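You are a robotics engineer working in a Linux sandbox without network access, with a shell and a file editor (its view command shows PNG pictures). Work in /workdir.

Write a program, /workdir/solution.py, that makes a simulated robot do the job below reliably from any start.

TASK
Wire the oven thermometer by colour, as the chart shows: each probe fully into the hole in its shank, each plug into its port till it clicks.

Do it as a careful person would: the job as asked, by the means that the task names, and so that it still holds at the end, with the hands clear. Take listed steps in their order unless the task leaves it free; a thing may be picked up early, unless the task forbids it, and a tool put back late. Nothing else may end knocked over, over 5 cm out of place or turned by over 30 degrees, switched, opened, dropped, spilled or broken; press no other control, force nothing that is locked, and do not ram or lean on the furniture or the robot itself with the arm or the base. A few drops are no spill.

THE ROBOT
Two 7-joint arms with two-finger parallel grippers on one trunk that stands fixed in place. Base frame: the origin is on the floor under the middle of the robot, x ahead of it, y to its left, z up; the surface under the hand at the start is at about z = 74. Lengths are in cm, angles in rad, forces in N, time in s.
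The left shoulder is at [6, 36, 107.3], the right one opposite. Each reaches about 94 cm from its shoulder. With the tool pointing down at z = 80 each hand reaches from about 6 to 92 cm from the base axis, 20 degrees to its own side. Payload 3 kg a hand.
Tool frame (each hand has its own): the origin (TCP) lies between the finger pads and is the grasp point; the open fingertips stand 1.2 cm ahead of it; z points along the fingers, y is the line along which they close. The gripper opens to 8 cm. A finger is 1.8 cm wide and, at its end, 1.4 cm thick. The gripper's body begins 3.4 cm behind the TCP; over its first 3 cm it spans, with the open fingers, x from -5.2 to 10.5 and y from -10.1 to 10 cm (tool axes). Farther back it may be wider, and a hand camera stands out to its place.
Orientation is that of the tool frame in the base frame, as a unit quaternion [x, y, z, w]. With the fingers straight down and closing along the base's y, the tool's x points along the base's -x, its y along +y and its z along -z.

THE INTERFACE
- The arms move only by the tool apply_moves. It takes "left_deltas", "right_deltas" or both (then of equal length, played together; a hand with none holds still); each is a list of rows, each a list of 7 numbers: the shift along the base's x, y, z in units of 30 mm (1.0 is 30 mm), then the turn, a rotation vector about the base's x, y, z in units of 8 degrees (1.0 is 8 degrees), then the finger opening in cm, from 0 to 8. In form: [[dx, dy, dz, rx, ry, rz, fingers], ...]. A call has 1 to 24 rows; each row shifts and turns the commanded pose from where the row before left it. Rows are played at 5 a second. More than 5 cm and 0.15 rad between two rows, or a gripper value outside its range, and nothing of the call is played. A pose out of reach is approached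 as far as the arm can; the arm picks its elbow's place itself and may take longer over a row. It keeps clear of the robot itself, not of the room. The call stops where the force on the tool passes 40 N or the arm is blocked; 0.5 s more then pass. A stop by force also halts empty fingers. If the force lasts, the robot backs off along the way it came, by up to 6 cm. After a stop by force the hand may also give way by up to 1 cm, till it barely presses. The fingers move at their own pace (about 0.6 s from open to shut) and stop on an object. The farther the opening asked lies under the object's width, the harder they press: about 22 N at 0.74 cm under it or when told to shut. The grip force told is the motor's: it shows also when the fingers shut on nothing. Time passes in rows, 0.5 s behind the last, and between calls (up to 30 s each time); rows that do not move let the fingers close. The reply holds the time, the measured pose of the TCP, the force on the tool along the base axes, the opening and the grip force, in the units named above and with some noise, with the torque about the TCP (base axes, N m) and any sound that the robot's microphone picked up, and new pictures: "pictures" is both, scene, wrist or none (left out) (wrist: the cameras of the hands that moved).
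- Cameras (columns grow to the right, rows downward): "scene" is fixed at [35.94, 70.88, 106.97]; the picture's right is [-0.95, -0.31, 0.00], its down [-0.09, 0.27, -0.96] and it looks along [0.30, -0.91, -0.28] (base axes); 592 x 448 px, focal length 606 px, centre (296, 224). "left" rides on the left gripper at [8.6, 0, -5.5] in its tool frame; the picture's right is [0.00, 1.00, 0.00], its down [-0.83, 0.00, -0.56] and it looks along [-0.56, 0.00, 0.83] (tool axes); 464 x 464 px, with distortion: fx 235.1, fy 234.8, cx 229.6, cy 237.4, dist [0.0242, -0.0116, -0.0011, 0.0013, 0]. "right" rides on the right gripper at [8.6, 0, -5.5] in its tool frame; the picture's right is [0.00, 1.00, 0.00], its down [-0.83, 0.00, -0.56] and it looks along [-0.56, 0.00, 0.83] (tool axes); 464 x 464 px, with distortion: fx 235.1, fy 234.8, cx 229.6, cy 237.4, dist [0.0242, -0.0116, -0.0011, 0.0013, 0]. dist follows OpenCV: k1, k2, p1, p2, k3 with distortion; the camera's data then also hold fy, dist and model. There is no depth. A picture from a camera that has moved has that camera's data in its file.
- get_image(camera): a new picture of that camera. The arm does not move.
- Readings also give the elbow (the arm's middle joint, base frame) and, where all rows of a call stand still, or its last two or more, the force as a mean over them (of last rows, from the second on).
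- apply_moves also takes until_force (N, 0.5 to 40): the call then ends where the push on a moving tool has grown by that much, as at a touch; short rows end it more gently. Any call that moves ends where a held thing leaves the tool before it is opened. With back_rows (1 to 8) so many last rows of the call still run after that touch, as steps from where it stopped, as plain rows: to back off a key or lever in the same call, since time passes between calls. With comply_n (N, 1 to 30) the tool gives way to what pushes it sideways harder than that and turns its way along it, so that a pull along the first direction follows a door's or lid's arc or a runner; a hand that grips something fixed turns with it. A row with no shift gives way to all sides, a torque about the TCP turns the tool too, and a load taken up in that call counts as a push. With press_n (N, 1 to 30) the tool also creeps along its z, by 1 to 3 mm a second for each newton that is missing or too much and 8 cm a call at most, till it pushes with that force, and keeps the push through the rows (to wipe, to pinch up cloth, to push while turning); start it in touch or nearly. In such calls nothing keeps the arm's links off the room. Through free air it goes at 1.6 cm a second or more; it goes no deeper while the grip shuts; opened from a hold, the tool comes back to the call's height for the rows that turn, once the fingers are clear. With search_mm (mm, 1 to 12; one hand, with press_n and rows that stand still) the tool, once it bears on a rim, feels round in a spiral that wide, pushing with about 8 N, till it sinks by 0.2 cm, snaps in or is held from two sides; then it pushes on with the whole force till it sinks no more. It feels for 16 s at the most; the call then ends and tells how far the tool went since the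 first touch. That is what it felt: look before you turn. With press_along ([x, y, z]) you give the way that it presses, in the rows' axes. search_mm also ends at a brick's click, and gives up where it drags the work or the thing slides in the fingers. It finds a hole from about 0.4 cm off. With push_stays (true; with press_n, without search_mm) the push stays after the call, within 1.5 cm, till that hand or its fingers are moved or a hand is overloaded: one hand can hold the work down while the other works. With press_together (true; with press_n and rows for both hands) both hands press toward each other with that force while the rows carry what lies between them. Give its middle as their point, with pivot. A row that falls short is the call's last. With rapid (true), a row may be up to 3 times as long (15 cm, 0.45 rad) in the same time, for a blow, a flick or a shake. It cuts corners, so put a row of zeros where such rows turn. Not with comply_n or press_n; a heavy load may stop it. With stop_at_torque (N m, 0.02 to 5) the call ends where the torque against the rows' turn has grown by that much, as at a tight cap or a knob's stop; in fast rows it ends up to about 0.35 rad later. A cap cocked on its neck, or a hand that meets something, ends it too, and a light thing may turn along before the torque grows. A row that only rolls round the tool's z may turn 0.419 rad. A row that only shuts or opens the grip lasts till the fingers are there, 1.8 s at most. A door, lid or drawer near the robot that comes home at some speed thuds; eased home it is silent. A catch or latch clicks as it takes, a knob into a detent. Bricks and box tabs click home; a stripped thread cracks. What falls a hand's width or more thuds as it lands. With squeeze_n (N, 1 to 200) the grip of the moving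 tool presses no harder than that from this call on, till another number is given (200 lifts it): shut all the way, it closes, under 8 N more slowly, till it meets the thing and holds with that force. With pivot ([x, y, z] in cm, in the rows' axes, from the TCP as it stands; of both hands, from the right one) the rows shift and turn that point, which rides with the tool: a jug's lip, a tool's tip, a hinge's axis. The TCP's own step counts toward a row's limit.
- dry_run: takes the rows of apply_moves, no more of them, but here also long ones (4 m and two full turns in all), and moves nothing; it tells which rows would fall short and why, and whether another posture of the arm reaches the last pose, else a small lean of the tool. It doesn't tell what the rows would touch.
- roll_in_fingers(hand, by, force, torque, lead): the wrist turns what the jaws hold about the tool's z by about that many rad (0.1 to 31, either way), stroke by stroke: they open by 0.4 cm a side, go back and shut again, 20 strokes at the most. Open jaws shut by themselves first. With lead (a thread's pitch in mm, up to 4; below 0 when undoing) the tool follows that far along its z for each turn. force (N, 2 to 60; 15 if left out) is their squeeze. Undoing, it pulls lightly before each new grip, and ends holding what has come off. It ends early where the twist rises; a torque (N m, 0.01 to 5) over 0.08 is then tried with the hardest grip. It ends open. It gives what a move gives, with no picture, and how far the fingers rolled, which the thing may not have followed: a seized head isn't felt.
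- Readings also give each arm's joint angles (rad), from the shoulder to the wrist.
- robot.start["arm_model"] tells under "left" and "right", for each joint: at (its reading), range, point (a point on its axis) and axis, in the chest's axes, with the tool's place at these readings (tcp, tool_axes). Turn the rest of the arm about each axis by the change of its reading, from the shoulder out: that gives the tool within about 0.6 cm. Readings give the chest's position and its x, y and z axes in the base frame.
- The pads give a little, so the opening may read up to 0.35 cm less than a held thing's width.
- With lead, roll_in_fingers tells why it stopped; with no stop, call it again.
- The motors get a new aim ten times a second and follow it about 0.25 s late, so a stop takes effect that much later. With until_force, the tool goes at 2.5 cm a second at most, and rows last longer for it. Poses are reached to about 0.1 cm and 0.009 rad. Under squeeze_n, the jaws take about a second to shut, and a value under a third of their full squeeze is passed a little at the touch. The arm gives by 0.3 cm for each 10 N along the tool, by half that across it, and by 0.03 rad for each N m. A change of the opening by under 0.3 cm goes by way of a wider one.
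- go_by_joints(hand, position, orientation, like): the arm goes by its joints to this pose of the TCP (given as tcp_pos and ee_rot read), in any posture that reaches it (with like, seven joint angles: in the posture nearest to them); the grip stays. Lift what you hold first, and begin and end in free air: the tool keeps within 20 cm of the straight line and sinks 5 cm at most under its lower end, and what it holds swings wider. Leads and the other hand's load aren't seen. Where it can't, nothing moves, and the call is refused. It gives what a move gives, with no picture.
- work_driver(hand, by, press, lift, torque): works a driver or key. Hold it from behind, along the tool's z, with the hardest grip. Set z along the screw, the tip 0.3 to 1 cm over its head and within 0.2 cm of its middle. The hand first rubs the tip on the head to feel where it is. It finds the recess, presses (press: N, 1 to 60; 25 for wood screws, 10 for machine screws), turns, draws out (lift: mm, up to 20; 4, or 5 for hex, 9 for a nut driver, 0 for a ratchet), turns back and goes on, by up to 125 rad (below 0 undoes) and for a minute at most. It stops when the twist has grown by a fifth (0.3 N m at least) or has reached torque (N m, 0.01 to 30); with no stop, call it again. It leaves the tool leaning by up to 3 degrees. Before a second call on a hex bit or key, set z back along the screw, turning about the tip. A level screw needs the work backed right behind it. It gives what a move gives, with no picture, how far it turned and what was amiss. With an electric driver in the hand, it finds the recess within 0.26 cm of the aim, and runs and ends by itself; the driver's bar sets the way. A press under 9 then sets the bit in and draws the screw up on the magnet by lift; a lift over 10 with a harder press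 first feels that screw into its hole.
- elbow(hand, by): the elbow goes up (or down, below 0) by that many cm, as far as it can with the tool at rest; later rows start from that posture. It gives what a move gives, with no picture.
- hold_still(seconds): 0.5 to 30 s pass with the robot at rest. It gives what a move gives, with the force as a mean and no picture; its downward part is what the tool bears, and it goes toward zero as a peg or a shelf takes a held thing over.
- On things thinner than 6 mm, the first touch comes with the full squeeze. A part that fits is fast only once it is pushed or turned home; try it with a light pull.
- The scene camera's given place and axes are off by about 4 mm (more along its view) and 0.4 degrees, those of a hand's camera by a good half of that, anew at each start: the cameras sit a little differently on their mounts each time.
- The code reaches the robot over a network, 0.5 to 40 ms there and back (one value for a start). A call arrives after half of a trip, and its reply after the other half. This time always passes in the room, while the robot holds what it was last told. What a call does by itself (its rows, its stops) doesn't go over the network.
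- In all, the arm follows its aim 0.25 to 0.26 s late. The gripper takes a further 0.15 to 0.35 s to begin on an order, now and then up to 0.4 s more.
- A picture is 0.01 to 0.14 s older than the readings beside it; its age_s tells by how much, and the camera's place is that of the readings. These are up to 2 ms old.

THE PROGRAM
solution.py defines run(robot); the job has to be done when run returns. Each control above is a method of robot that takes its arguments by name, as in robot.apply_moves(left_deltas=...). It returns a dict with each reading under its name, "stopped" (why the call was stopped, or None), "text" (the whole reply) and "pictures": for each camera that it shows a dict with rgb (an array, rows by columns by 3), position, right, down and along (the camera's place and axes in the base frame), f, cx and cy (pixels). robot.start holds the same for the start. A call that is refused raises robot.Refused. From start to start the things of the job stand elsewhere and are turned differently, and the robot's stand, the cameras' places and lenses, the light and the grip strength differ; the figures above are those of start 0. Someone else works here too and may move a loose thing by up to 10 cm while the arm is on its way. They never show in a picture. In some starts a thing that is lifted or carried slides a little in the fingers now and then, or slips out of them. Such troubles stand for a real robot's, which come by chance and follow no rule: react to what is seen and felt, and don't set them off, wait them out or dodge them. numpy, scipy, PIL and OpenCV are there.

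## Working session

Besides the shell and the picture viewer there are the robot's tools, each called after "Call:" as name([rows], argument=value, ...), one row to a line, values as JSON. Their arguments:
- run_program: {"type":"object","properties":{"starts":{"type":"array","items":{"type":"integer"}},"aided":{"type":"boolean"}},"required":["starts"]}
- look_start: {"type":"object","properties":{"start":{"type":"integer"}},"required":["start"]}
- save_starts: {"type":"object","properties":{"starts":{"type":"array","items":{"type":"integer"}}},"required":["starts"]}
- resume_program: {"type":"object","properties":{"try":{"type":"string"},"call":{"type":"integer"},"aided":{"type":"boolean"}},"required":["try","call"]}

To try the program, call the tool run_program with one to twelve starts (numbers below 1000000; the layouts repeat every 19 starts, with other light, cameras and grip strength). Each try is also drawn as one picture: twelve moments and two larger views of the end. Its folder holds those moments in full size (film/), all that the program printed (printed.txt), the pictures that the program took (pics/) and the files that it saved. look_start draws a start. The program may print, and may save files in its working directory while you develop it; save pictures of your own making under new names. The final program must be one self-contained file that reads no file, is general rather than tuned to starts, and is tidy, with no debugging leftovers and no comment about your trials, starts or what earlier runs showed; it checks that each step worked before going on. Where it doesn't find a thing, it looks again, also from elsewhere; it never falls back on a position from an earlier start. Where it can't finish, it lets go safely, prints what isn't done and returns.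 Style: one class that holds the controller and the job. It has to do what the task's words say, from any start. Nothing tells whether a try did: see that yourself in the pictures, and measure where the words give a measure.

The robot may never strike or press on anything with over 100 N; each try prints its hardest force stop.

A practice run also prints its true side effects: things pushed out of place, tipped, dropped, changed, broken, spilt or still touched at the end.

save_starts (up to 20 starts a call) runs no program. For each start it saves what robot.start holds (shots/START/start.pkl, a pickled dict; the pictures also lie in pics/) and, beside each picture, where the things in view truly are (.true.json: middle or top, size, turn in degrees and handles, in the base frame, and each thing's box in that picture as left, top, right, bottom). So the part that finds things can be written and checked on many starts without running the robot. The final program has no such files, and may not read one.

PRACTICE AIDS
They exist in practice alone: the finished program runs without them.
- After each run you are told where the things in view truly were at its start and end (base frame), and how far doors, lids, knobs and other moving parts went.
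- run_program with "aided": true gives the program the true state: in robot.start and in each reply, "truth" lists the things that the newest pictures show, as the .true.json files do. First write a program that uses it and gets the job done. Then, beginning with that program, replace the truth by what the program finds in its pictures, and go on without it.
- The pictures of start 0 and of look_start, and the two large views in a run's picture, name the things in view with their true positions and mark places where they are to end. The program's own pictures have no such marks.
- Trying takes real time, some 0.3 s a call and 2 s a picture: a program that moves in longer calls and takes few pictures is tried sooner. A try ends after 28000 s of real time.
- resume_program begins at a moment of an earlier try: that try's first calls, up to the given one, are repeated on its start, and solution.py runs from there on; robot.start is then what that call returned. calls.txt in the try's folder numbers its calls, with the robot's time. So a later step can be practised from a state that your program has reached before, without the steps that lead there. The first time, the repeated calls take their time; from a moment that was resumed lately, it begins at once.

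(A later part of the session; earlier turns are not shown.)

```bash
cd /workdir && sed -n 1,520p src/d_job.py
```

```text
# ----------------------------------------------------------------------------------------------------- the hand

def box_points(xs, ys, zs):
    return np.array(list(itertools.product(xs, ys, zs)), float)


def finger_points(opening):
    parts = [box_points((-wide, 0, wide), side * (opening / 2 + np.array([0, thick / 2, thick])), [z])
             for side in (-1, 1) for wide, thick, z in ((0.9, 1.45, 1.2), (0.9, 1.5, -0.4), (1.1, 2.1, -1.9))]
    return np.vstack(parts)


BODY_POINTS = np.vstack([
    box_points((-1.9, 0, 1.9), np.linspace(-10.1, 10.1, 25), [-3.4]),
    box_points((-2.7, 2.7), np.linspace(-10.1, 10.1, 25), [-5.0]),
    box_points((-3.2, 3.2), np.linspace(-10.1, 10.1, 21), (-7.0, -9.0)),
    box_points((-5.2, -4), (-1.5, 0, 1.5), (-4.5, -6.3, -8.1)),
    *(box_points([x], (-2.1, -0.7, 0.7, 2.1), [z]) for x, z in ((9.6, -4.9), (11, -6.9), (7.6, -6.2), (5.5, -7))),
    *(heading(np.arange(0, 360, 20.0)) * 6 - UP * z for z in (12, 15, 18, 21, 24, 27))])


def hand_points(pose, opening, carried=()):
    return pose[0] + np.vstack([finger_points(opening), BODY_POINTS, *carried]) @ tool_axes(pose[1], pose[2]).T


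def other_hand(hand):
    return HANDS[1 - HANDS.index(hand)]


def wrist_turns_to(hand, yaw):
    return -185 < yaw * SIDE[hand] < 90


def between(start, end, share):
    """A pose is the TCP's place, its yaw and its tilt."""
    return tuple(a + share * (b - a) for a, b in zip(start, end))


def at_height(pose, height):
    return np.array([*pose[0][:2], height]), pose[1], pose[2]


def in_tool(peg, tcp, axes):
    return changed(peg, shoulder=(peg.shoulder - tcp) @ axes, way=peg.way @ axes)


def box_distance(points, middle, back, half):
    """Signed distance to a level box whose first axis lies along `back`."""
    local = np.abs((points - middle) @ np.column_stack([back, np.cross(UP, back), UP])) - half
    return np.linalg.norm(np.maximum(local, 0), axis=-1) + np.minimum(local.max(-1), 0)


def segment_distance(points, start, end):
    span = end - start
    share = np.clip((points - start) @ span / (span @ span + 1e-9), 0, 1)
    return np.linalg.norm(points - start - share[..., None] * span, axis=-1)


# ------------------------------------------------------------------------------------------------------- the job

class Wiring:
    LEAN = 45
    OPEN, PINCH_OPEN = 2.5, 2.2
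    TAKE_BEHIND = {"probe": 3.0, "plug": 1.9}
    HOVER = 4.0
    MAP_STEP = 0.25

    def __init__(self, robot):
        self.robot = robot
        self.reading = robot.start
        self.opening = {hand: 8.0 for hand in HANDS}
        self.yaw = {hand: 0.0 for hand in HANDS}
        self.mount = {hand: np.zeros(6) for hand in HANDS}
        self.table = 74.0
        self.ports = self.holes = None
        self.seated = {}
        self.lying = {}
        self.taken = None
        self.snapped = False
        self.map_grid = self.clutter = self.cords = self.clutter_gap = self.cord_gap = None

    # ------------------------------------------------------------------------------------------------ moving

    def tcp(self, hand):
        return np.array(self.reading[hand + "_tcp_pos"], float)

    def axes(self, hand):
        return Rotation.from_quat(self.reading[hand + "_ee_rot"]).as_matrix()

    def pose(self, hand):
        """The TCP's place, its yaw (counted on past half a turn) and its tilt."""
        axes = self.axes(hand)
        yaw = self.yaw[hand] + wrapped(yaw_of(axes[:, 1]) - 90 - self.yaw[hand])
        return self.tcp(hand), yaw, float(np.degrees(np.arctan2(axes[:, 2] @ heading(yaw), -axes[2, 2])))

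    def rows(self, hand, poses, step, turn):
        """Rows that lead from where the hand is through these poses."""
        last, place, axes = self.pose(hand), self.tcp(hand), self.axes(hand)
        rows = []
        for pose in poses:
            angle = np.hypot(pose[1] - last[1], pose[2] - last[2])
            count = int(np.ceil(max(distance(pose[0], last[0]) / step, angle / turn, 1)))
            for share in np.arange(1, count + 1) / count:
                next_place, yaw, tilt = between(last, pose, share)
                next_axes = tool_axes(yaw, tilt)
                turn_by = Rotation.from_matrix(next_axes @ axes.T).as_rotvec(degrees=True)
                rows.append([float(v) for v in (*(next_place - place) / 3, *turn_by / 8, self.opening[hand])])
                place, axes = next_place, next_axes
            last = pose
        return rows

    def send(self, hand, rows, **options):
        self.reading = self.robot.apply_moves(**{hand + "_deltas": rows}, **options)
        self.yaw[hand] = self.pose(hand)[1]
        self.snapped = self.snapped or any("heard" in line and "snap" in line for line in self.reading["text"].split("\n"))
        return self.reading

    def rest(self, hand, count=1, **options):
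        return self.send(hand, [[0.0] * 6 + [float(self.opening[hand])]] * count, **options)

    def move(self, hand, *poses, step=2.6, turn=7.0, **options):
        """Goes through the poses; tells whether the hand arrived."""
        rows = self.rows(hand, poses, step, turn)
        for first in range(0, len(rows), 22):
            if self.send(hand, rows[first:first + 22], **options)["stopped"]:
                "until_force" in options or dev("stopped", hand, poses[-1], self.tcp(hand), self.reading["stopped"][:160])  # DEV
                return False
        place, yaw, tilt = self.pose(hand)
        if not (distance(place, poses[-1][0]) < 0.6 and np.hypot(yaw - poses[-1][1], tilt - poses[-1][2]) < 4):  # DEV
            dev("short", hand, poses[-1], self.pose(hand), self.reading[hand + "_joint angles"])  # DEV
        return distance(place, poses[-1][0]) < 0.6 and np.hypot(yaw - poses[-1][1], tilt - poses[-1][2]) < 4

    def shift(self, hand, by, **options):
        place, yaw, tilt = self.pose(hand)
        return self.move(hand, (place + by, yaw, tilt), **options)

    def grip(self, hand, opening, **options):
        self.opening[hand] = opening
        return self.rest(hand, 2, **options)[hand + "_grip_width"]

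    def holds(self, hand):
        return self.opening[hand] == 0 and self.reading[hand + "_grip_width"] > 0.12

    def force(self, hand):
        return np.array(self.reading[hand + "_contact_force"], float)

    def high(self, pose):
        """The pose raised to the height at which the hand and what it holds pass over everything."""
        return at_height(pose, max(pose[0][2], self.table + 17.5))

    def way_to(self, hand, pose):
        return [self.high(self.pose(hand)), self.high(pose), pose]

    def travel(self, hand, pose, **options):
        self.park(other_hand(hand))
        return self.move(hand, *self.way_to(hand, pose), **options)

    def reaches(self, hand, poses):
        for step in (10, 20, 40):
            rows = self.rows(hand, poses, step, 3 * step)
            if len(rows) <= 24:
                break
        try:
            text = self.robot.dry_run(**{hand + "_deltas": rows})["text"]
        except self.robot.Refused:
            return False
        if "every row is in reach" not in text:  # DEV
            dev("unreached", hand, poses[-1], text[:230])  # DEV
        return "every row is in reach" in text

    def within_arm(self, hand, pose):
        """A quick test of whether the arm is long enough for the pose."""
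        shoulder = np.array(self.robot.start["chest position"]) + [6, 36 * SIDE[hand], 0]
        axes = tool_axes(pose[1], pose[2])
        wrist = pose[0] - 20.7 * axes[:, 2]
        back = shoulder - wrist
        level = back - axes[:, 2] * (back @ axes[:, 2])
        return 27 < np.linalg.norm(back - 8.8 * unit(level)) < 70

    def park(self, hand):
        """Takes the hand out of the other's way, with the arm in the posture it had at the start."""
        middle = self.row()[0] if self.ports else np.array([58.0, 0, 0])
        place = np.array([52, middle[1] + 33 * SIDE[hand], self.table + 27])
        if distance(self.tcp(hand), place) < 2:
            return
        self.move(hand, *self.way_to(hand, (place, 0, 0)))
        home = self.robot.start[hand + "_joint angles"]
        if np.abs(np.subtract(self.reading[hand + "_joint angles"], home)).max() > 1.3:
            dev("posture", hand, self.reading[hand + "_joint angles"])  # DEV
            try:
                self.reading = self.robot.go_by_joints(hand=hand, position=[float(v) for v in place],
                                                       orientation=[0.0, 1.0, 0.0, 0.0], like=list(home))
                self.yaw[hand] = 0.0
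            except self.robot.Refused:
                pass

    # ----------------------------------------------------------------------------------------------- looking

    def look(self, hand):
        reply = self.rest(hand, pictures="wrist")
        dev_view(self, hand, reply)  # DEV
        return make_view(reply["pictures"][hand], self.tcp(hand), self.axes(hand), reply[hand + "_grip_width"],
                         self.mount[hand])

    def view_pose(self, hand, target, yaw, tilt, away):
        """The pose that has the target a little above the picture's middle, leaning otherwise if out of reach."""
        poses = []
        for lean in tilt + np.array(sorted(range(-20, 46, 3), key=lambda ease: abs(ease - 1))) - 1:
            axes = tool_axes(yaw, lean)
            sight = axes @ CAMERA_AXES @ unit([0, -0.12, 1])
            poses.append((target - sight * away - axes @ CAMERA_PLACE, yaw, lean))
        fit = (pose for pose in poses if self.within_arm(hand, pose) and self.within_arm(hand, self.high(pose))
               and pose[0][2] > min(poses[0][0][2] - 1, self.table + 13))
        return next(fit, None)

    def look_at(self, hand, target, yaw, tilt, away):
        poses = (self.view_pose(hand, target, turned, tilt, away) for turned in (yaw, yaw / 2, 0, -30 * SIDE[hand]))
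        pose = next((pose for pose in poses if pose), None)
        if pose:
            self.travel(hand, pose)
        return self.look(hand)

    def row(self):
        """The middle of the row of ports, and the level direction from the thermometer's display toward it."""
        middle, yaw, _ = row_pose(self.ports)
        return middle, heading(yaw - 90)

    def tin(self):
        """The middle of the row of holes, and the level direction from the holes toward the bones."""
        middle, yaw, _ = row_pose(self.holes)
        return middle, heading(yaw - 90)

    def socket(self, colour, kind):
        return (self.holes if kind == "probe" else self.ports)[colour]

    def find_thermometer(self):
        for hand in HANDS:
            view = make_view(self.robot.start["pictures"][hand], self.tcp(hand), self.axes(hand), 8, self.mount[hand])
            self.ports = self.ports or find_ports(view, self.table)
        for hand in HANDS:
            for x, y in ((60, 8), (48, 16), (66, 22)):
                if not self.ports:
                    view = self.look_at(hand, np.array([x, y * SIDE[hand], self.table]), 0, -15, 32)
                    self.ports = find_ports(view, self.table)
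        return bool(self.ports)

    def calibrate(self):
        """Looks at ports and holes from several sides with both hands, to place them and the cameras exactly."""
        views = {hand: [] for hand in HANDS}
        holes = None
        for hand in HANDS:
            for yaw, tilt, away in ((0, -12, 21), (-70, -34, 22), (-100, 0, 20), (-40, 15, 19), (30, 10, 21),
                                    (55, -35, 22)):
                middle, back = self.row()
                view = self.look_at(hand, middle + back * (2 if tilt < -20 else 5), yaw * SIDE[hand], tilt, away)
                views[hand].append(view)
                if not holes:
                    self.ports = find_ports(view, self.table) or self.ports
                    holes = find_holes(view, self.table, self.ports)
        fit = holes and fit_mounts(views, self.ports, holes)
        if fit:
            self.mount, self.ports, self.holes = fit
            self.table = self.row()[0][2] - PORT_HEIGHT
            dev_calibrated(self)  # DEV
        return bool(fit)

    def update_sockets(self, view):
        """Places the ports and the free holes anew from a view from above; tells whether all were seen."""
        ports = find_ports(view, self.table) or self.ports
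        fits = [fit_disc(view, colour, ports[colour]) for colour in COLOURS]
        clear = np.array([quality > 0.5 for _, quality in fits])
        if clear.sum() >= 2:
            _, _, ranks = row_pose(ports)
            design = np.column_stack([np.ones(4), ranks - 1.5])
            weight = np.array([quality ** 4 for _, quality in fits]) * clear
            middle, way = np.linalg.lstsq(design * weight[:, None],
                                          np.array([place for place, _ in fits]) * weight[:, None], rcond=None)[0]
            self.ports = dict(zip(COLOURS, port_row(middle, yaw_of(way), ranks)))
        seen = clear.sum() >= 2
        for colour in COLOURS:
            if (colour, "probe") not in self.seated:
                place, quality = fit_hole(view, self.holes[colour], 1.8)
                if quality <= 0.55:
                    place, quality = fit_hole(view, find_moved_hole(view, colour, self.holes[colour], self.tin()[1]), 0.5)
                seen = seen and quality > 0.55
                if quality > 0.55:
                    self.holes[colour] = place
        return seen

    def check_sockets(self, hand):
        for yaw, away in ((0, 22), (-35, 24), (30, 30)):
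            middle, back = self.row()
            view = self.look_at(hand, middle + back * 4, yaw * SIDE[hand], -14, away)
            if self.update_sockets(view):
                return True
        return False

    def update_map(self, view):
        """Notes where the view shows something other than the bare table: bulky clutter, and cords or pegs."""
        if self.map_grid is None:
            self.map_grid = level_grid([*self.row()[0][:2], self.table + 0.3], 60, self.MAP_STEP)
            self.clutter, self.cords = np.zeros((2, *self.map_grid.shape[:2]), bool)
        grid = self.map_grid
        seen = (sample(view, view.seen, grid) > 0.99) & (unit(view.eye - grid)[..., 2] > 0.55)
        warmth = cv2.GaussianBlur(sample(view, view.warmth, grid), (0, 0), 1.5)
        tint = np.max([sample(view, view.tint[colour], grid) for colour in COLOURS], 0)
        foreign = seen & ((warmth < 0.25 * np.median(warmth[seen])) | (tint > 0.5))
        bulky = cv2.morphologyEx(foreign.astype(np.uint8), cv2.MORPH_OPEN, np.ones((10, 10), np.uint8)) > 0
        thin = cv2.morphologyEx(tint, cv2.MORPH_TOPHAT, np.ones((9, 9), np.uint8)) > 0.14
        self.clutter[seen], self.cords[seen] = bulky[seen], thin[seen]
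        self.clutter &= self.known_distance(grid + UP) > 5.5
        self.clutter_gap, self.cord_gap = (cv2.distanceTransform((~mask).astype(np.uint8), cv2.DIST_L2, 5) * self.MAP_STEP
                                           for mask in (self.clutter, self.cords))

    def on_map(self, layer, points):
        cells = np.clip(np.round((points - self.map_grid[0, 0]) / self.MAP_STEP).astype(int), 0, len(layer) - 1)
        return layer[cells[..., 1], cells[..., 0]]

    def look_alikes(self, colour):
        """Places of things in this colour that are no lying pegs."""
        places = [self.ports[colour], self.holes[colour] + self.tin()[1] * TIE_DISTANCE + UP * (TIE_HEIGHT - HOLE_HEIGHT)]
        return places + [self.socket(colour, kind) + UP * height for kind in KINDS if (colour, kind) in self.seated
                         for height in (1, GRIP[kind] - 0.5)]

    def note_pegs(self, view, middle, mistaken):
        """Notes the loose pegs that the view shows."""
        for key, peg in list(self.lying.items()):
            if sample(view, view.seen, peg.shoulder + np.outer([1, -5], peg.way)).min() > 0.5:
                del self.lying[key]
        hole_middle, back = self.tin()
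        for colour in COLOURS:
            if all((colour, kind) in self.seated for kind in KINDS):
                continue
            for peg in find_pegs(view, colour, self.table + RADIUS, middle, 32):
                place, key = grip_middle(peg), (colour, peg.kind)
                if (key in self.seated or (place - hole_middle) @ back > 14
                        or any(segment_distance(other, view.eye, place) < 1.5 for other in self.look_alikes(colour))
                        or any(distance(other[:2], place[:2]) < 2 for other in mistaken)
                        or sample(view, view.seen, peg.shoulder + np.outer([0.5, -GRIP[peg.kind] - 0.5], peg.way)).min() < 0.5):
                    continue
                peg.rating -= 0.25 * (self.on_map(self.clutter_gap, place) < 1) + 0.2 * (self.known_distance(place) < 0.5)
                if peg.rating > (self.lying[key].rating if key in self.lying else 0.42):
                    self.lying[key] = peg

    def search(self, hand, colour, kind, mistaken):
        """Looks over the table for the peg, first on the hand's own side, then farther afield."""
        for x, y in ((1, 20), (-10, 14), (12, 17), (3, 0), (0, 34), (0, -18)):
            middle = np.array([self.row()[0][0] + x, self.tin()[0][1] + y * SIDE[hand], self.table])
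            looker = hand if y >= 0 else other_hand(hand)
            self.opening[looker] = 8.0
            view = self.look_at(looker, middle, 0, -22, 29)
            self.update_map(view)
            self.lying.pop((colour, kind), None)
            self.note_pegs(view, middle, mistaken)
            dev_map(self, view)  # DEV
            if (colour, kind) in self.lying:
                return self.lying[colour, kind]
        return None

    def sight(self, hand, colour, kind, expected):
        """Finds the peg, first where it is expected, and places it exactly. Gives it and a view of it, or Nones."""
        mistaken = []
        for _ in range(5):
            expected = expected or self.search(hand, colour, kind, mistaken)
            if expected is None:
                break
            peg, view = self.inspect(self.nearest_hand(hand, expected), expected)
            if peg:
                self.lying[colour, kind] = peg
                self.update_map(view)
                return peg, view
            dev("mistaken", colour, kind, expected.shoulder, expected.rating)  # DEV
            mistaken.append(grip_middle(expected))
            expected = None
        return None, None

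    def nearest_hand(self, hand, peg):
        return hand if (peg.shoulder[1] - self.row()[0][1]) * SIDE[hand] > -8 else other_hand(hand)

    def inspect(self, hand, peg):
        """Places the peg exactly from near by. Gives it, or None where it isn't there, and a view of it."""
        if self.known_distance(peg.shoulder + np.outer(np.linspace(1, -GRIP[peg.kind] - 1, 5), peg.way)).min() > 0.9:
            if self.can_take(hand, peg, 0.5):
                self.opening[hand] = self.OPEN
                place, yaw, tilt = self.take_pose(peg)
                self.travel(hand, (place + UP * 4, yaw, tilt))
                view = self.look(hand)
            else:
                view = self.look_at(hand, grip_middle(peg), 0, -22, 20)
            for seen in find_pegs(view, peg.colour, self.table + RADIUS, grip_middle(peg), 12):
                if seen.kind == peg.kind and seen.rating > 0.72:
                    return seen, view
        return self.inspect_in_depth(hand, peg)

    def inspect_in_depth(self, hand, peg):
        """Places a peg that may lie on something from two views, one on either side of it."""
        middle, still = grip_middle(peg), np.zeros(3)
        self.opening[hand] = 8.0
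        views = [self.look_at(hand, middle + unit(np.cross(UP, peg.way)) * aside, 0, -25, 23) for aside in (-5, 5)]
        found = []
        for height in self.table + RADIUS + np.array([0, 0.8, 1.6, 2.4, 3.2, 4.2, 5.2, 6.2]):
            for guess in find_pegs(views[0], peg.colour, height, middle, 7)[:2]:
                free = [(axis, still) for axis in np.eye(3)] + [(still, UP * 0.5), (still, np.cross(UP, guess.way) * 0.6)]
                found += [refine_peg(views, changed(guess, kind=kind), free, 0.45) for kind in KINDS]
        best = max((one for one in found if one.kind == peg.kind), key=lambda one: one.rating, default=None)
        dev("depth", best and (best.rating, best.shoulder, best.way, dev_error(best)))  # DEV
        if best is None or best.rating < 0.5 or any(
                one.rating > best.rating + 0.05 and axis_distance(best, grip_middle(one)) < 0.8 for one in found):
            return None, views[0]
        flat = self.refit_flat(views, best)
        return (flat if flat.rating > best.rating - 0.06 else best), views[0]

    def refit_flat(self, views, peg):
        """Places the peg anew, taken to lie flat on the table near where it was."""
        flat = changed(peg, way=unit(peg.way * [1, 1, 0]), shoulder=np.array([*peg.shoulder[:2], self.table + RADIUS]))
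        still = np.zeros(3)
        return refine_peg(views, flat, [((1, 0, 0), still), ((0, 1, 0), still), (still, UP * 0.5)], 0.25)

    @staticmethod
    def crowding(view, peg, spots, wide):
        """For spots along the peg's axis: how plainly a cord or another peg shows between pads this wide apart."""
        side = unit(np.cross(UP, peg.way))
        along = np.asarray(spots, float)[:, None, None] + np.linspace(-1.05, 1.05, 15)[:, None]
        across = np.linspace(-wide / 2, wide / 2, 23)
        points = peg.shoulder + along[..., None] * peg.way + across[:, None] * side
        bulk = np.where((along < 0.5) & (along > -GRIP[peg.kind] - 0.6), RADIUS + 0.3, 0.55)
        own = np.abs(across) < np.where(along < -GRIP[peg.kind] - RELIEF, wide, bulk)
        seen = sample(view, cv2.erode(view.seen, np.ones((7, 7), np.uint8)), points) > 0.5
        shown = [(sample(view, thin_tint(view, colour, peg.shoulder), points)) * (seen & ~(own & (colour == peg.colour)))
                 for colour in COLOURS]
        return np.sort(np.max(shown, 0).reshape(len(along), -1))[:, -6]

    # ---------------------------------------------------------------------------------------------- planning

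    def known_distance(self, points):
        """Distance to the thermometer, the tin's rim, the shanks, the standing pegs and the chart behind the tin."""
        middle, back = self.row()
        gaps = [box_distance(points, middle - back * 1.7 - UP * 1.6, back, [3.75, 6.75, 1.6])]
        middle, back = self.tin()
        height = points[..., 2] - self.table
        outline = box_distance(points * [1, 1, 0], middle * [1, 1, 0] + back * 2.8, back, [8.6, 14.3, 50])
        gaps.append(np.hypot(outline, np.maximum(height - 2.6, 0)) - 0.3)
        for hole in self.holes.values():
            core = hole - UP * 2.75
            gaps += [segment_distance(points, core - back * 0.9, core + back * 2.5) - 2.75,
                     segment_distance(points, core, core + back * 9) - 1.4]
        for colour, kind in self.seated:
            foot = self.socket(colour, kind)
            gaps.append(segment_distance(points, foot, foot + UP * (GRIP[kind] + RELIEF)) - RADIUS)
        gaps.append(np.maximum(13.5 + 0.15 * height - (points - middle) @ back,
                               np.abs((points - middle) @ np.cross(UP, back)) - 23))
        return np.min(gaps, 0)

    def clearance(self, pose, opening, peg, clutter=True, carried=()):
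        """The least gap between the hand, with the points that it carries, and all on the table but this peg."""
        points = hand_points(pose, opening, carried)
        gap = self.known_distance(points).min()
        if clutter:
            over = np.maximum(points[:, 2] - self.table - 3.3, 0)
            gap = min(gap, np.hypot(self.on_map(self.clutter_gap, points), over).min())
        for key, other in self.lying.items():
            if key != (peg.colour, peg.kind):
                gap = min(gap, axis_distance(other, points).min() - RADIUS + 0.3)
        return gap

    def room_between(self, start, end, held):
        """The least gap on the straight way between two poses, with a peg in the fingers."""
        carried = held.shoulder + np.outer(np.linspace(-GRIP[held.kind] - RELIEF, METAL[held.kind], 8), held.way)
        return min(self.clearance(between(start, end, share), 2 * RADIUS, held, carried=carried)
                   for share in np.linspace(0, 1, 12))

    def take_pose(self, peg):
        """The leaning pose in which the flat peg is taken to be set in."""
        place = peg.shoulder - peg.way * self.TAKE_BEHIND[peg.kind]
        return np.array([*place[:2], self.table + 1.57]), yaw_of(-peg.way), -self.LEAN

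    def can_take(self, hand, peg, room):
        pose = self.take_pose(peg)
        return (-100 < pose[1] * SIDE[hand] < 60 and self.within_arm(hand, self.high(pose)) and self.within_arm(hand, pose)
                and self.clearance(pose, self.OPEN, peg) > room)

    def strain(self, plug, tail):
        """How much a move of the plug's tail to this place risks pulling at a shank that its cord has caught on."""
        hole, back, now = self.holes[plug.colour], self.tin()[1], tail_of(plug)
        risks = []
        for other in self.holes.values():
            if distance(other, hole) < 1.5 * HOLE_PITCH and distance(other, now) < distance(hole, now) + 0.1:
                for catch in (other, other + back * 9 - UP * 3):
                    free = CORD - 3 - distance(catch, hole + UP * 5)
                    before, after = distance(catch, now), distance(catch, tail)
                    risks.append(0.25 * max(0, after - before) + 1.5 * max(0, after - max(before, free)))
        return max(risks)

    def in_the_way(self, peg, start, end):
        """How nearly the peg's cord, running from start to end, would lie over the other loose pegs."""
        return sum(max(0, 1 - segment_distance(grip_middle(other), start, end) / 3)
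                   for key, other in self.lying.items() if key != (peg.colour, peg.kind))

    def moving_cost(self, hand, peg, place):
        """Favours a short move that leaves the cord straight behind the peg, on the hand's own side."""
        old, new = tail_of(peg), tail_of(place)
        anchor = old - peg.way * 10
        aside = (place.shoulder - self.row()[0])[1] * SIDE[hand]
        cost = 0.2 * distance(new, old) + 0.3 * max(0, 10 - distance(new, anchor)) + 3 * self.in_the_way(peg, old, new)
        cost += (wrapped(yaw_of(place.way) - yaw_of(new - anchor)) / 35) ** 2 + 0.3 * max(0, 38 - place.shoulder[0])
        if peg.kind == "plug" and (peg.colour, "probe") in self.seated:
            return cost + self.strain(peg, new) + 0.2 * max(0, 11 - aside)
        return cost + 0.6 * max(0, 13 - aside)

    def off_ahead(self, hand, plug):
        """How far the plug is from lying well ahead of its hole: by its distance, and by its bearing."""
        toward = (self.holes[plug.colour] - tail_of(plug)) * [1, 1, 0]
        bearing = wrapped(yaw_of(self.tin()[1]) - yaw_of(toward)) * SIDE[hand]
        return abs(np.linalg.norm(toward) - 27.5) / 2 + abs(bearing - 25) / 5

    def ahead_cost(self, hand, plug, place):
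        """Favours a place from which the cord runs straight to the hole, past the thermometer and the other pegs."""
        hole, tail = self.holes[plug.colour], tail_of(place)
        return (self.off_ahead(hand, place) + (wrapped(yaw_of(place.way) - yaw_of(tail - hole)) / 35) ** 2
```

```bash
cd /workdir && sed -n 520,944p src/d_job.py
```

```text
        return (self.off_ahead(hand, place) + (wrapped(yaw_of(place.way) - yaw_of(tail - hole)) / 35) ** 2
                + 2 * self.in_the_way(plug, tail, np.array([*hole[:2], tail[2]]))
                + self.in_the_way(plug, tail, tail_of(plug) - plug.way * 10))

    def free_places(self, hand, peg, least, cost_of):
        """For each heading, the best place at least this far off where the peg lies clear and well for the hand."""
        middle = self.row()[0]
        bed = box_points(np.arange(-GRIP[peg.kind] - RELIEF - 1, METAL[peg.kind] + 0.5, 0.8), (-1.2, 0, 1.2), [0])
        places = []
        for yaw in np.array([-75, -55, -35, -15, 5, 25]) * SIDE[hand]:
            way = -heading(yaw)
            spread = bed @ np.array([way, np.cross(UP, way), UP])
            options = []
            for x, y in itertools.product(np.arange(-21, 8, 1.5), np.arange(-8, 36, 1.5)):
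                shoulder = np.array([middle[0] + x, middle[1] + y * SIDE[hand], self.table + RADIUS])
                gap = min(self.on_map(layer, shoulder + spread).min() for layer in (self.cord_gap, self.clutter_gap))
                if gap > 0.2 and distance(shoulder, peg.shoulder) > least:
                    place = changed(peg, shoulder=shoulder, way=way)
                    options.append((cost_of(hand, peg, place) + 3 * max(0, 1 - gap), place))
            places += itertools.islice(
                ((cost, place) for cost, place in sorted(options, key=lambda option: option[0])
                 if self.known_distance(place.shoulder + spread).min() > 1
                 and self.within_arm(self.nearest_hand(hand, peg), (place.shoulder, 0, 0))
                 and all(self.can_take(hand, changed(place, way=-heading(yaw + sprung)), room)
                         for sprung, room in ((0, 1.2), (-12, 0.4), (12, 0.4)))), 1)
        return sorted(places, key=lambda option: option[0])

    # ---------------------------------------------------------------------------------------------- handling

    def lower(self, hand, pose, force=4.0):
        """Goes the last way down to the pose, gently; gives how far above it the hand ended."""
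        place, yaw, tilt = pose
        if self.tcp(hand)[2] > place[2] + 1.6:
            self.move(hand, (place + UP * 1.2, yaw, tilt), step=0.5, until_force=force + 2)
        if self.tcp(hand)[2] < place[2] + 1.6:
            self.move(hand, pose, step=0.2, until_force=force)
        return self.tcp(hand)[2] - place[2]

    def back_away(self, hand):
        """Opens the fingers a little and rises."""
        if self.opening[hand] < self.OPEN:
            self.grip(hand, self.OPEN)
        self.shift(hand, UP * 4, step=1.3)

    def pinches(self, hand, peg, view):
        """Spots along the peg with a pose for pinching it there from above, those clearest of cords first."""
        spots = np.concatenate([np.arange(-GRIP[peg.kind] + 0.1, 0, 0.3), np.arange(1.1, METAL[peg.kind] + 0.1, 0.3)])
        crowding = self.crowding(view, peg, spots, 2.2)
        dev("crowding", crowding.round(1))  # DEV
        near = np.array([np.max(crowding * np.exp(-np.abs(spots - spot) / 1.5)) for spot in spots])
        costs = 4 * (crowding > 0.4) + 2 * near + 0.15 * np.abs(spots + GRIP[peg.kind] / 2) + 0.6 * (spots > 0)
        best = {}
        for (spot, cost), half_turns, tilt in itertools.product(zip(spots, costs), (-2, -1, 0, 1, 2), (0, 20, -20)):
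            place = peg.shoulder + peg.way * spot
            reach = 1.2 * np.cos(np.radians(tilt)) + 0.9 * abs(np.sin(np.radians(tilt)))
            place[2] = max(place[2] - 0.36 - abs(tilt) / 120, self.table + 0.1) + reach
            pose = place, yaw_of(-peg.way) + 180 * half_turns, tilt
            if wrist_turns_to(hand, pose[1]) and self.within_arm(hand, pose):
                gap = self.clearance(pose, self.PINCH_OPEN, peg, clutter=False)
                cost += abs(pose[1]) / 120 + abs(tilt) / 30 + 6 * max(0, 0.7 - gap)
                if cost < best.get((half_turns, tilt), [np.inf])[0]:
                    best[half_turns, tilt] = cost, spot, pose
        return list(best.values())

    def relocate(self, mover, peg, view, places):
        """Pinches the peg from above and lays it down in one of these places; gives that place, or None."""
        plans = []
        for (effort, spot, pose), (cost, place), turns in itertools.product(self.pinches(mover, peg, view), places,
                                                                            (0, -1, 1)):
            turn = wrapped(yaw_of(place.way) - yaw_of(peg.way)) + 360 * turns
            above = (pose[0] - peg.shoulder - peg.way * spot)[2] + 0.06
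            down = place.shoulder + place.way * spot + UP * above, pose[1] + turn, pose[2]
            if abs(turn) < 240 and wrist_turns_to(mover, down[1]):
                plans.append((effort + cost + abs(down[1]) / 120 + abs(turn) / 120, pose, down, place))
        for _, pose, down, place in sorted(plans, key=lambda plan: plan[0])[:12]:
            if self.reaches(mover, [*self.way_to(mover, pose), at_height(down, down[0][2] + 4), down]):
                break
        else:
            dev("no plan", len(plans))  # DEV
            return None
        self.opening[mover] = self.PINCH_OPEN
        laid = (self.travel(mover, at_height(pose, pose[0][2] + 4)) and self.lower(mover, pose) < 0.3
                and self.grip(mover, 0.0, comply_n=12) > 0.12)
        dev("relocate", (pose[0] - peg.shoulder) @ peg.way, pose, down, laid, self.reading[mover + "_grip_width"])  # DEV
        if laid:
            held = in_tool(peg, pose[0], tool_axes(pose[1], pose[2]))
            for lift, room in ((1.8, 0.5), (4, 1.2), (7, 1.5), (11, 2), (16, 0)):
                over = [at_height(end, pose[0][2] + lift) for end in (pose, down)]
                if self.room_between(*over, held) > room:
                    break
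            dev("lift", lift)  # DEV
            self.taken = peg
            self.move(mover, *over, at_height(down, min(over[1][0][2], down[0][2] + 3)), step=1.2)
            laid = self.holds(mover) and self.lower(mover, down, 3.0) < 1
        self.back_away(mover)
        return place if laid else None

    def take(self, hand, peg):
        """Takes the flat peg with the leaning hand; gives how it lies in the tool frame, or None."""
        pose = self.take_pose(peg)
        self.opening[hand] = self.OPEN
        above = at_height(pose, pose[0][2] + 4)
        there = distance(self.tcp(hand), above[0]) < 1.5 or self.travel(hand, above)
        if there and self.lower(hand, pose) < 0.22 and 1.0 < self.grip(hand, 0.0) < 1.4:
            peg = self.refit_flat([self.look(hand)], peg)
            held = in_tool(peg, self.tcp(hand), self.axes(hand))
            shoulder, way = held.shoulder, held.way
            dev("took", self.reading[hand + "_grip_width"], peg.rating, shoulder, way, dev_error(peg))  # DEV
            if peg.rating > 0.5 and abs(shoulder[1]) < 0.25 and abs(way[1]) < 0.08:
                return changed(peg, shoulder=shoulder * [1, 0, 1], way=unit(way * [1, 0, 1]))
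        dev("take failed", self.tcp(hand) - pose[0], self.reading[hand + "_grip_width"])  # DEV
        self.back_away(hand)
        return None

    def lay_ahead(self, hand, colour):
        """Lays the plug out in front of its shank, so that its cord cannot fall behind the next shank's bone."""
        plug = None
        for _ in range(3):
            plug, view = self.sight(hand, colour, "plug", plug)
            dev("ahead", colour, plug and (self.off_ahead(hand, plug), plug.shoulder - self.row()[0], yaw_of(-plug.way), dev_error(plug)))  # DEV
            if plug is None or self.off_ahead(hand, plug) < 2:
                return
            places = [option for option in self.free_places(hand, plug, 2, self.ahead_cost)
                      if self.off_ahead(hand, option[1]) < self.off_ahead(hand, plug) - 1.5]
            if not places:
                return
            plug = self.relocate(self.nearest_hand(hand, plug), plug, view, places)

    def fetch(self, hand, colour, kind):
        """Finds the peg, frees it if need be and takes it; gives how it lies in the tool frame, or None."""
        peg, failed = None, False
        for _ in range(7):
            peg, view = self.sight(hand, colour, kind, peg)
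            if peg is None:
                break
            mover = self.nearest_hand(hand, peg)
            spots = np.linspace(-GRIP[kind] - 1, 0.45 - self.TAKE_BEHIND[kind], 4)
            crowded = self.crowding(view, peg, spots, 2.8).max() > 0.4
            flat = abs(peg.way[2]) < 1e-3 and abs(peg.shoulder[2] - self.table - RADIUS) < 1e-3
            handy = flat and mover == hand and self.can_take(hand, peg, 0.4)
            dev("found", colour, kind, 0, peg.rating, peg.shoulder, yaw_of(-peg.way), dev_error(peg), "crowding", self.crowding(view, peg, spots, 2.8), "flat", flat, "handy", handy)  # DEV
            if handy and not crowded and not failed and self.reaches(hand, [self.take_pose(peg)]):
                held = self.take(hand, peg)
                if held:
                    return held
                peg, failed = None, True
            else:
                places = self.free_places(hand, peg, 8 if crowded else 2, self.moving_cost)
                peg, failed = self.relocate(mover, peg, view, places), False
        return None

    # -------------------------------------------------------------------------------------------- setting in

    def over_socket(self, held, yaw, height):
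        """The pose that holds the peg upright with its tip this high over its socket."""
        tilt = float(np.clip(np.degrees(np.arctan2(held.way[0], held.way[2])), self.LEAN - 12, self.LEAN + 5))
        return self.socket(held.colour, held.kind) + UP * height - tool_axes(yaw, tilt) @ tip_of(held), yaw, tilt

    def tip_offset(self, hand, held):
        """Where the held peg's tip is, seen from its socket."""
        return self.tcp(hand) + self.axes(hand) @ tip_of(held) - self.socket(held.colour, held.kind)

    def approach(self, hand, held):
        """The lowest clear way to over the socket from the hand's own side, with the roomiest heading in reach."""
        best = {"probe": -45, "plug": -62}[held.kind]
        options = []
        for yaw in np.arange(-95, 30, 6) * SIDE[hand]:
            seat = self.over_socket(held, yaw, -METAL[held.kind])
            body = seat[0] + BODY_POINTS @ tool_axes(*seat[1:]).T
            options.append((abs(yaw * SIDE[hand] - best) / 40 - 2 * min(self.known_distance(body).min(), 1.0), yaw, seat))
        for _, yaw, seat in sorted(options, key=lambda option: option[0])[:10]:
            hover = self.over_socket(held, yaw, self.HOVER)
            for height in np.linspace(hover[0][2] + 0.5, max(hover[0][2] + 0.5, self.table + 17.5), 4):
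                path = [at_height(self.pose(hand), height), at_height((hover[0] - heading(yaw) * 5, *hover[1:]), height)]
                if self.room_between(*path, held) > 2:
                    break
            if self.reaches(hand, [*path, hover, seat]):
                dev("carry", height - self.table)  # DEV
                return [*path, hover]
        return None

    def draw_out(self, hand, held):
        """Lifts the peg a little; draws a probe forward, out from under any cord that lies across its own."""
        start = at_height(self.pose(hand), self.tcp(hand)[2] + 1.8)
        ends = [(start[0] - heading(start[1]) * far, *start[1:]) for far in (7, 5, 3) if held.kind == "probe"]
        clear = (end for end in ends if self.within_arm(hand, self.high(end)) and self.room_between(start, end, held) > 0.5)
        self.move(hand, start, *itertools.islice(clear, 1), step=1.0)

    def side_view(self, hand, held):
        """A view of the held peg from the side, taken by the other hand, which then goes away again; or None."""
        watcher = other_hand(hand)
        target = self.tcp(hand) + self.axes(hand) @ held.shoulder
        rise = np.radians({"probe": 22, "plug": 13}[held.kind])
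        holder = hand_points(self.pose(hand), 2 * RADIUS)
        start = self.pose(watcher)
        self.opening[watcher] = 8.0
        for away, yaw in itertools.product((26, 29, 32), np.array([55, 68, 45, 80]) * SIDE[hand]):
            eye = target + away * (UP * np.sin(rise) - heading(yaw) * np.cos(rise))
            pose = eye - tool_axes(yaw, 22) @ CAMERA_PLACE, yaw, 22
            path = [self.high(pose), pose]
            way = [between(start, path[0], share) for share in np.linspace(0, 1, 8)] + [pose]
            gap = min(cdist(hand_points(on_way, 8), holder).min() for on_way in way)
            if gap > 3.5 and self.clearance(pose, 8, held) > 2 and self.reaches(watcher, path):
                dev("watch", away, yaw, gap)  # DEV
                view = self.look(watcher) if self.move(watcher, *path) else None
                self.park(watcher)
                return view
        dev("no watcher")  # DEV
        return None

    def refit_held(self, hand, own, aside, held):
        """How the peg lies in the fingers now, or None if it has slipped too far to be set in."""
        tcp, axes = self.tcp(hand), self.axes(hand)
        before = changed(held, shoulder=tcp + axes @ held.shoulder, way=axes @ held.way)
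        aside and dev_watch(self, hand, held)  # DEV
        peg = aside and fit_held(own, aside, before)
        dev("fitheld", peg and (peg.rating, peg.outline, np.degrees(np.arcsin(np.cross(before.way, peg.way) @ axes[:, 1])), (tip_of(peg) - tip_of(before)) @ np.column_stack([np.cross(axes[:, 1], UP), axes[:, 1], UP]), dev_error(peg)))  # DEV
        if peg and peg.rating > 0.4 and peg.outline > 0.2:
            turn = np.degrees(distance(peg.way, before.way))
            trust = turn ** 2 / (turn ** 2 + {"probe": 1, "plug": 4}[held.kind] ** 2)
            way = unit(before.way + trust * (peg.way - before.way))
            peg = changed(peg, way=way, shoulder=peg.shoulder + (peg.way - way) * METAL[held.kind] / 2)
        else:
            peg = refine_peg([own], before, [(before.way, np.zeros(3))], 0.4)
        held = in_tool(peg, tcp, axes)
        pitch = np.degrees(np.arctan2(held.way[0], held.way[2]))
        behind = held.shoulder @ held.way
        dev("held", peg.rating, pitch, behind, self.reading[hand + "_grip_width"])  # DEV
        return held if peg.rating > 0.2 and -14 < pitch - self.LEAN < 9 and behind > 1.55 else None

    def recheck_socket(self, view, colour, kind):
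        """Corrects the socket's place from a near view; tells whether it is still there."""
        known = self.socket(colour, kind)
        place, quality = fit_hole(view, known, 1.2) if kind == "probe" else fit_disc(view, colour, known)
        dev("socket", quality, place - known)  # DEV
        if quality < 0.5:
            return False
        known += (place - known) * (0.6 if distance(place, known) < 0.15 else 1)
        return True

    def aim(self, hand, held, yaw, sweep):
        """Brings the tip to just over its socket; with a sweep, from that side, to push away a cord that lies there."""
        height = 0.15 if sweep.any() else 0.3
        place, yaw, tilt = self.over_socket(held, yaw, height)
        if not self.move(hand, (place + sweep + UP * 0.3, yaw, tilt), step=0.5, until_force=4):
            return False
        if sweep.any():
            self.move(hand, (place + sweep, yaw, tilt), (place, yaw, tilt), step=0.15, until_force=3)
        for _ in range(3):
            self.move(hand, (place, yaw, tilt), until_force=4)
            if np.linalg.norm(self.tip_offset(hand, held)[:2]) < 0.03:
                break
        dev("aimed", self.tip_offset(hand, held))  # DEV
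        return True

    def push(self, hand, deep, force, step=0.2):
        """Goes down by at most this much, till the tool pushes with this force."""
        self.shift(hand, -UP * deep, step=step, until_force=float(max(force - self.force(hand)[2], 2)))

    def enter(self, hand, held, feel):
        """Lowers the tip into its socket, feeling round by this many mm if it meets the rim; tells whether it is in."""
        probe = held.kind == "probe"
        self.push(hand, self.tip_offset(hand, held)[2] + 1.4, 6 if probe else 3, 0.15)
        depth = -self.tip_offset(hand, held)[2]
        dev("met", self.tip_offset(hand, held)[:2], depth, self.force(hand))  # DEV
        if depth > (0.9 if probe else 0.36):
            return True
        if feel and depth > -0.2:
            self.rest(hand, 5, press_n=13, press_along=[0, 0, -1], search_mm=feel)
            dev("searched", self.tip_offset(hand, held)[:2], -self.tip_offset(hand, held)[2], self.snapped, self.force(hand))  # DEV
        return self.snapped or (1.0 if probe else 0.55) < -self.tip_offset(hand, held)[2] < METAL[held.kind] + 0.5

    def press_home(self, hand, held):
        """Presses the peg down till it snaps in, at last with a higher grip; tells whether it is in its socket."""
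        for force in (15, 21, 26):
            room = self.tip_offset(hand, held)[2] + METAL[held.kind] + 0.9
            if not self.snapped and room > 0.05:
                self.push(hand, room, force)
                dev("pushed", self.tip_offset(hand, held)[:2], -self.tip_offset(hand, held)[2], self.snapped, self.force(hand))  # DEV
        if not self.snapped:
            if self.force(hand)[2] < 5:
                return False
            self.ease_off(hand)
            self.grip(hand, 2.0)
            self.shift(hand, UP * 0.6)
            self.grip(hand, 0.0)
            self.push(hand, 1.6, 26)
            dev("regripped", self.tip_offset(hand, held), self.snapped, self.force(hand))  # DEV
        return True

    def set_in(self, hand, held):
        """Carries the held peg to its socket and presses it in; tells whether it is in."""
        self.draw_out(hand, held)
        self.snapped = False
        looked, misses = False, 0
        while misses < 3:
            path = self.approach(hand, held)
            if path is None or not self.move(hand, *path, step=2.2) or self.reading[hand + "_grip_width"] < 0.9:
                break
            view = self.look(hand)
            held = self.refit_held(hand, view, self.side_view(hand, held), held)
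            if held is None:
                break
            seen = self.recheck_socket(view, held.colour, held.kind)
            if not seen and not looked:
                looked = True
                self.check_sockets(hand)
                continue
            yaw = path[-1][1]
            sweep = heading(yaw + 90 * misses) * (0.9 if misses == 2 or not seen else 0)
            feel = {"probe": (0, 2, 4), "plug": (3, 4, 4)}[held.kind][misses]
            if self.aim(hand, held, yaw, sweep) and self.enter(hand, held, feel) and self.press_home(hand, held):
                self.socket(held.colour, held.kind)[:2] += self.tip_offset(hand, held)[:2]
                return True
            self.shift(hand, UP * (self.HOVER - self.tip_offset(hand, held)[2]), step=1.0)
            misses += 1
        return False

    def ease_off(self, hand):
        """Gives way till the hand no longer presses on anything."""
        for _ in range(3):
            self.rest(hand, 2)
            dev("ease", self.force(hand))  # DEV
            if np.linalg.norm(self.force(hand)) < 3:
                break
            axes = self.axes(hand)
            give = axes @ (self.force(hand) @ axes * [0.015, 0.015, 0.03])
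            self.send(hand, [[*map(float, give / 3), 0.0, 0.0, 0.0, self.opening[hand]]])

    def let_go(self, hand):
        """Leaves the seated peg backward along the fingers."""
        self.ease_off(hand)
        self.grip(hand, 2.3)
        self.shift(hand, -6 * self.axes(hand)[:, 2], step=1.2)

    def put_down(self, hand):
        """Lays what the hand holds flat again, in a free place near where it was."""
        if self.holds(hand):
            places = self.free_places(hand, self.taken, 0, self.moving_cost)
            place, yaw, tilt = self.take_pose(places[0][1] if places else self.taken)
            self.travel(hand, (place + UP * 5, yaw, tilt), step=2.0)
            self.lower(hand, (place + UP * 0.05, yaw, tilt), 2.0)
        self.back_away(hand)

    # ------------------------------------------------------------------------------------------ the whole job

    def connect(self, hand, colour, kind):
        held = self.fetch(hand, colour, kind)
        if held is None:
            return
        self.taken = self.lying.pop((colour, kind))
        if self.set_in(hand, held):
            self.seated[colour, kind] = self.snapped
            self.let_go(hand)
        else:
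            self.put_down(hand)
        dev("RESULT", colour, kind, (colour, kind) in self.seated, self.snapped)  # DEV

    def shares(self):
        """Each hand with its two colours, the inner one first."""
        order = sorted(COLOURS, key=lambda colour: self.holes[colour][1])
        return ("left", order[2:]), ("right", order[1::-1])

    def wire(self):
        """Sets in the pegs that are still loose: the probes, then the plugs."""
        for kind, (hand, colours) in itertools.product(KINDS, self.shares()):
            loose = [colour for colour in colours if (colour, kind) not in self.seated]
            if loose and self.seated:
                self.opening[hand] = 8.0
                self.check_sockets(hand)
            for colour in loose:
                if kind == "probe" and colour == colours[0] and (colour, "plug") not in self.seated:
                    self.lay_ahead(hand, colour)
                for _ in range(3):
                    if (colour, kind) not in self.seated and (kind == "probe" or (colour, "probe") in self.seated):
                        self.connect(hand, colour, kind)

    def review(self):
        """Looks whether the pegs stand in their sockets. Counts those as loose again whose sockets show empty."""
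        unseen = set(self.seated)
        for yaw, hand in itertools.product((-15, -45, 15), HANDS[::-1]):
            if unseen:
                self.opening[hand] = 8.0
                middle, back = self.row()
                view = self.look_at(hand, middle + back * 4 + UP * 2, yaw * SIDE[hand], 28, 26)
                unseen = {key for key in unseen if not stands(view, *key, self.socket(*key))}
                dev("review", sorted(unseen))  # DEV
        for key in unseen:
            if self.recheck_socket(self.look_at("left", self.socket(*key), 0, -5, 22), *key):
                del self.seated[key]
        return unseen

    def report(self, unseen):
        faults = []
        for kind, colour in itertools.product(KINDS, COLOURS):
            if (colour, kind) not in self.seated:
                faults.append(f"the {colour} {kind} is not in")
            elif not self.seated[colour, kind]:
                faults.append(f"the {colour} {kind} is in, but did not snap home")
            elif (colour, kind) in unseen:
                faults.append(f"the {colour} {kind} snapped home, but was not seen standing at the end")
        print("Not done: " + "; ".join(faults) + "." if faults else "Done: all four probes and plugs are in.")

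    def work(self):
        if not (self.find_thermometer() and any(self.calibrate() for _ in range(3))):
            print("Not done: the thermometer and the shanks were not found; nothing was wired.")
            return
        unseen = set()
        try:
            for _ in range(2):
                self.wire()
                unseen = self.review()
                if len(self.seated) == len(KINDS) * len(COLOURS):
                    break
        except self.robot.Refused as refusal:
            print("The robot refused a move:", refusal)
            for hand in HANDS:
                self.put_down(hand)
        for hand in HANDS:
            self.park(hand)
        self.report(unseen)


def run(robot):
    Wiring(robot).work()
```

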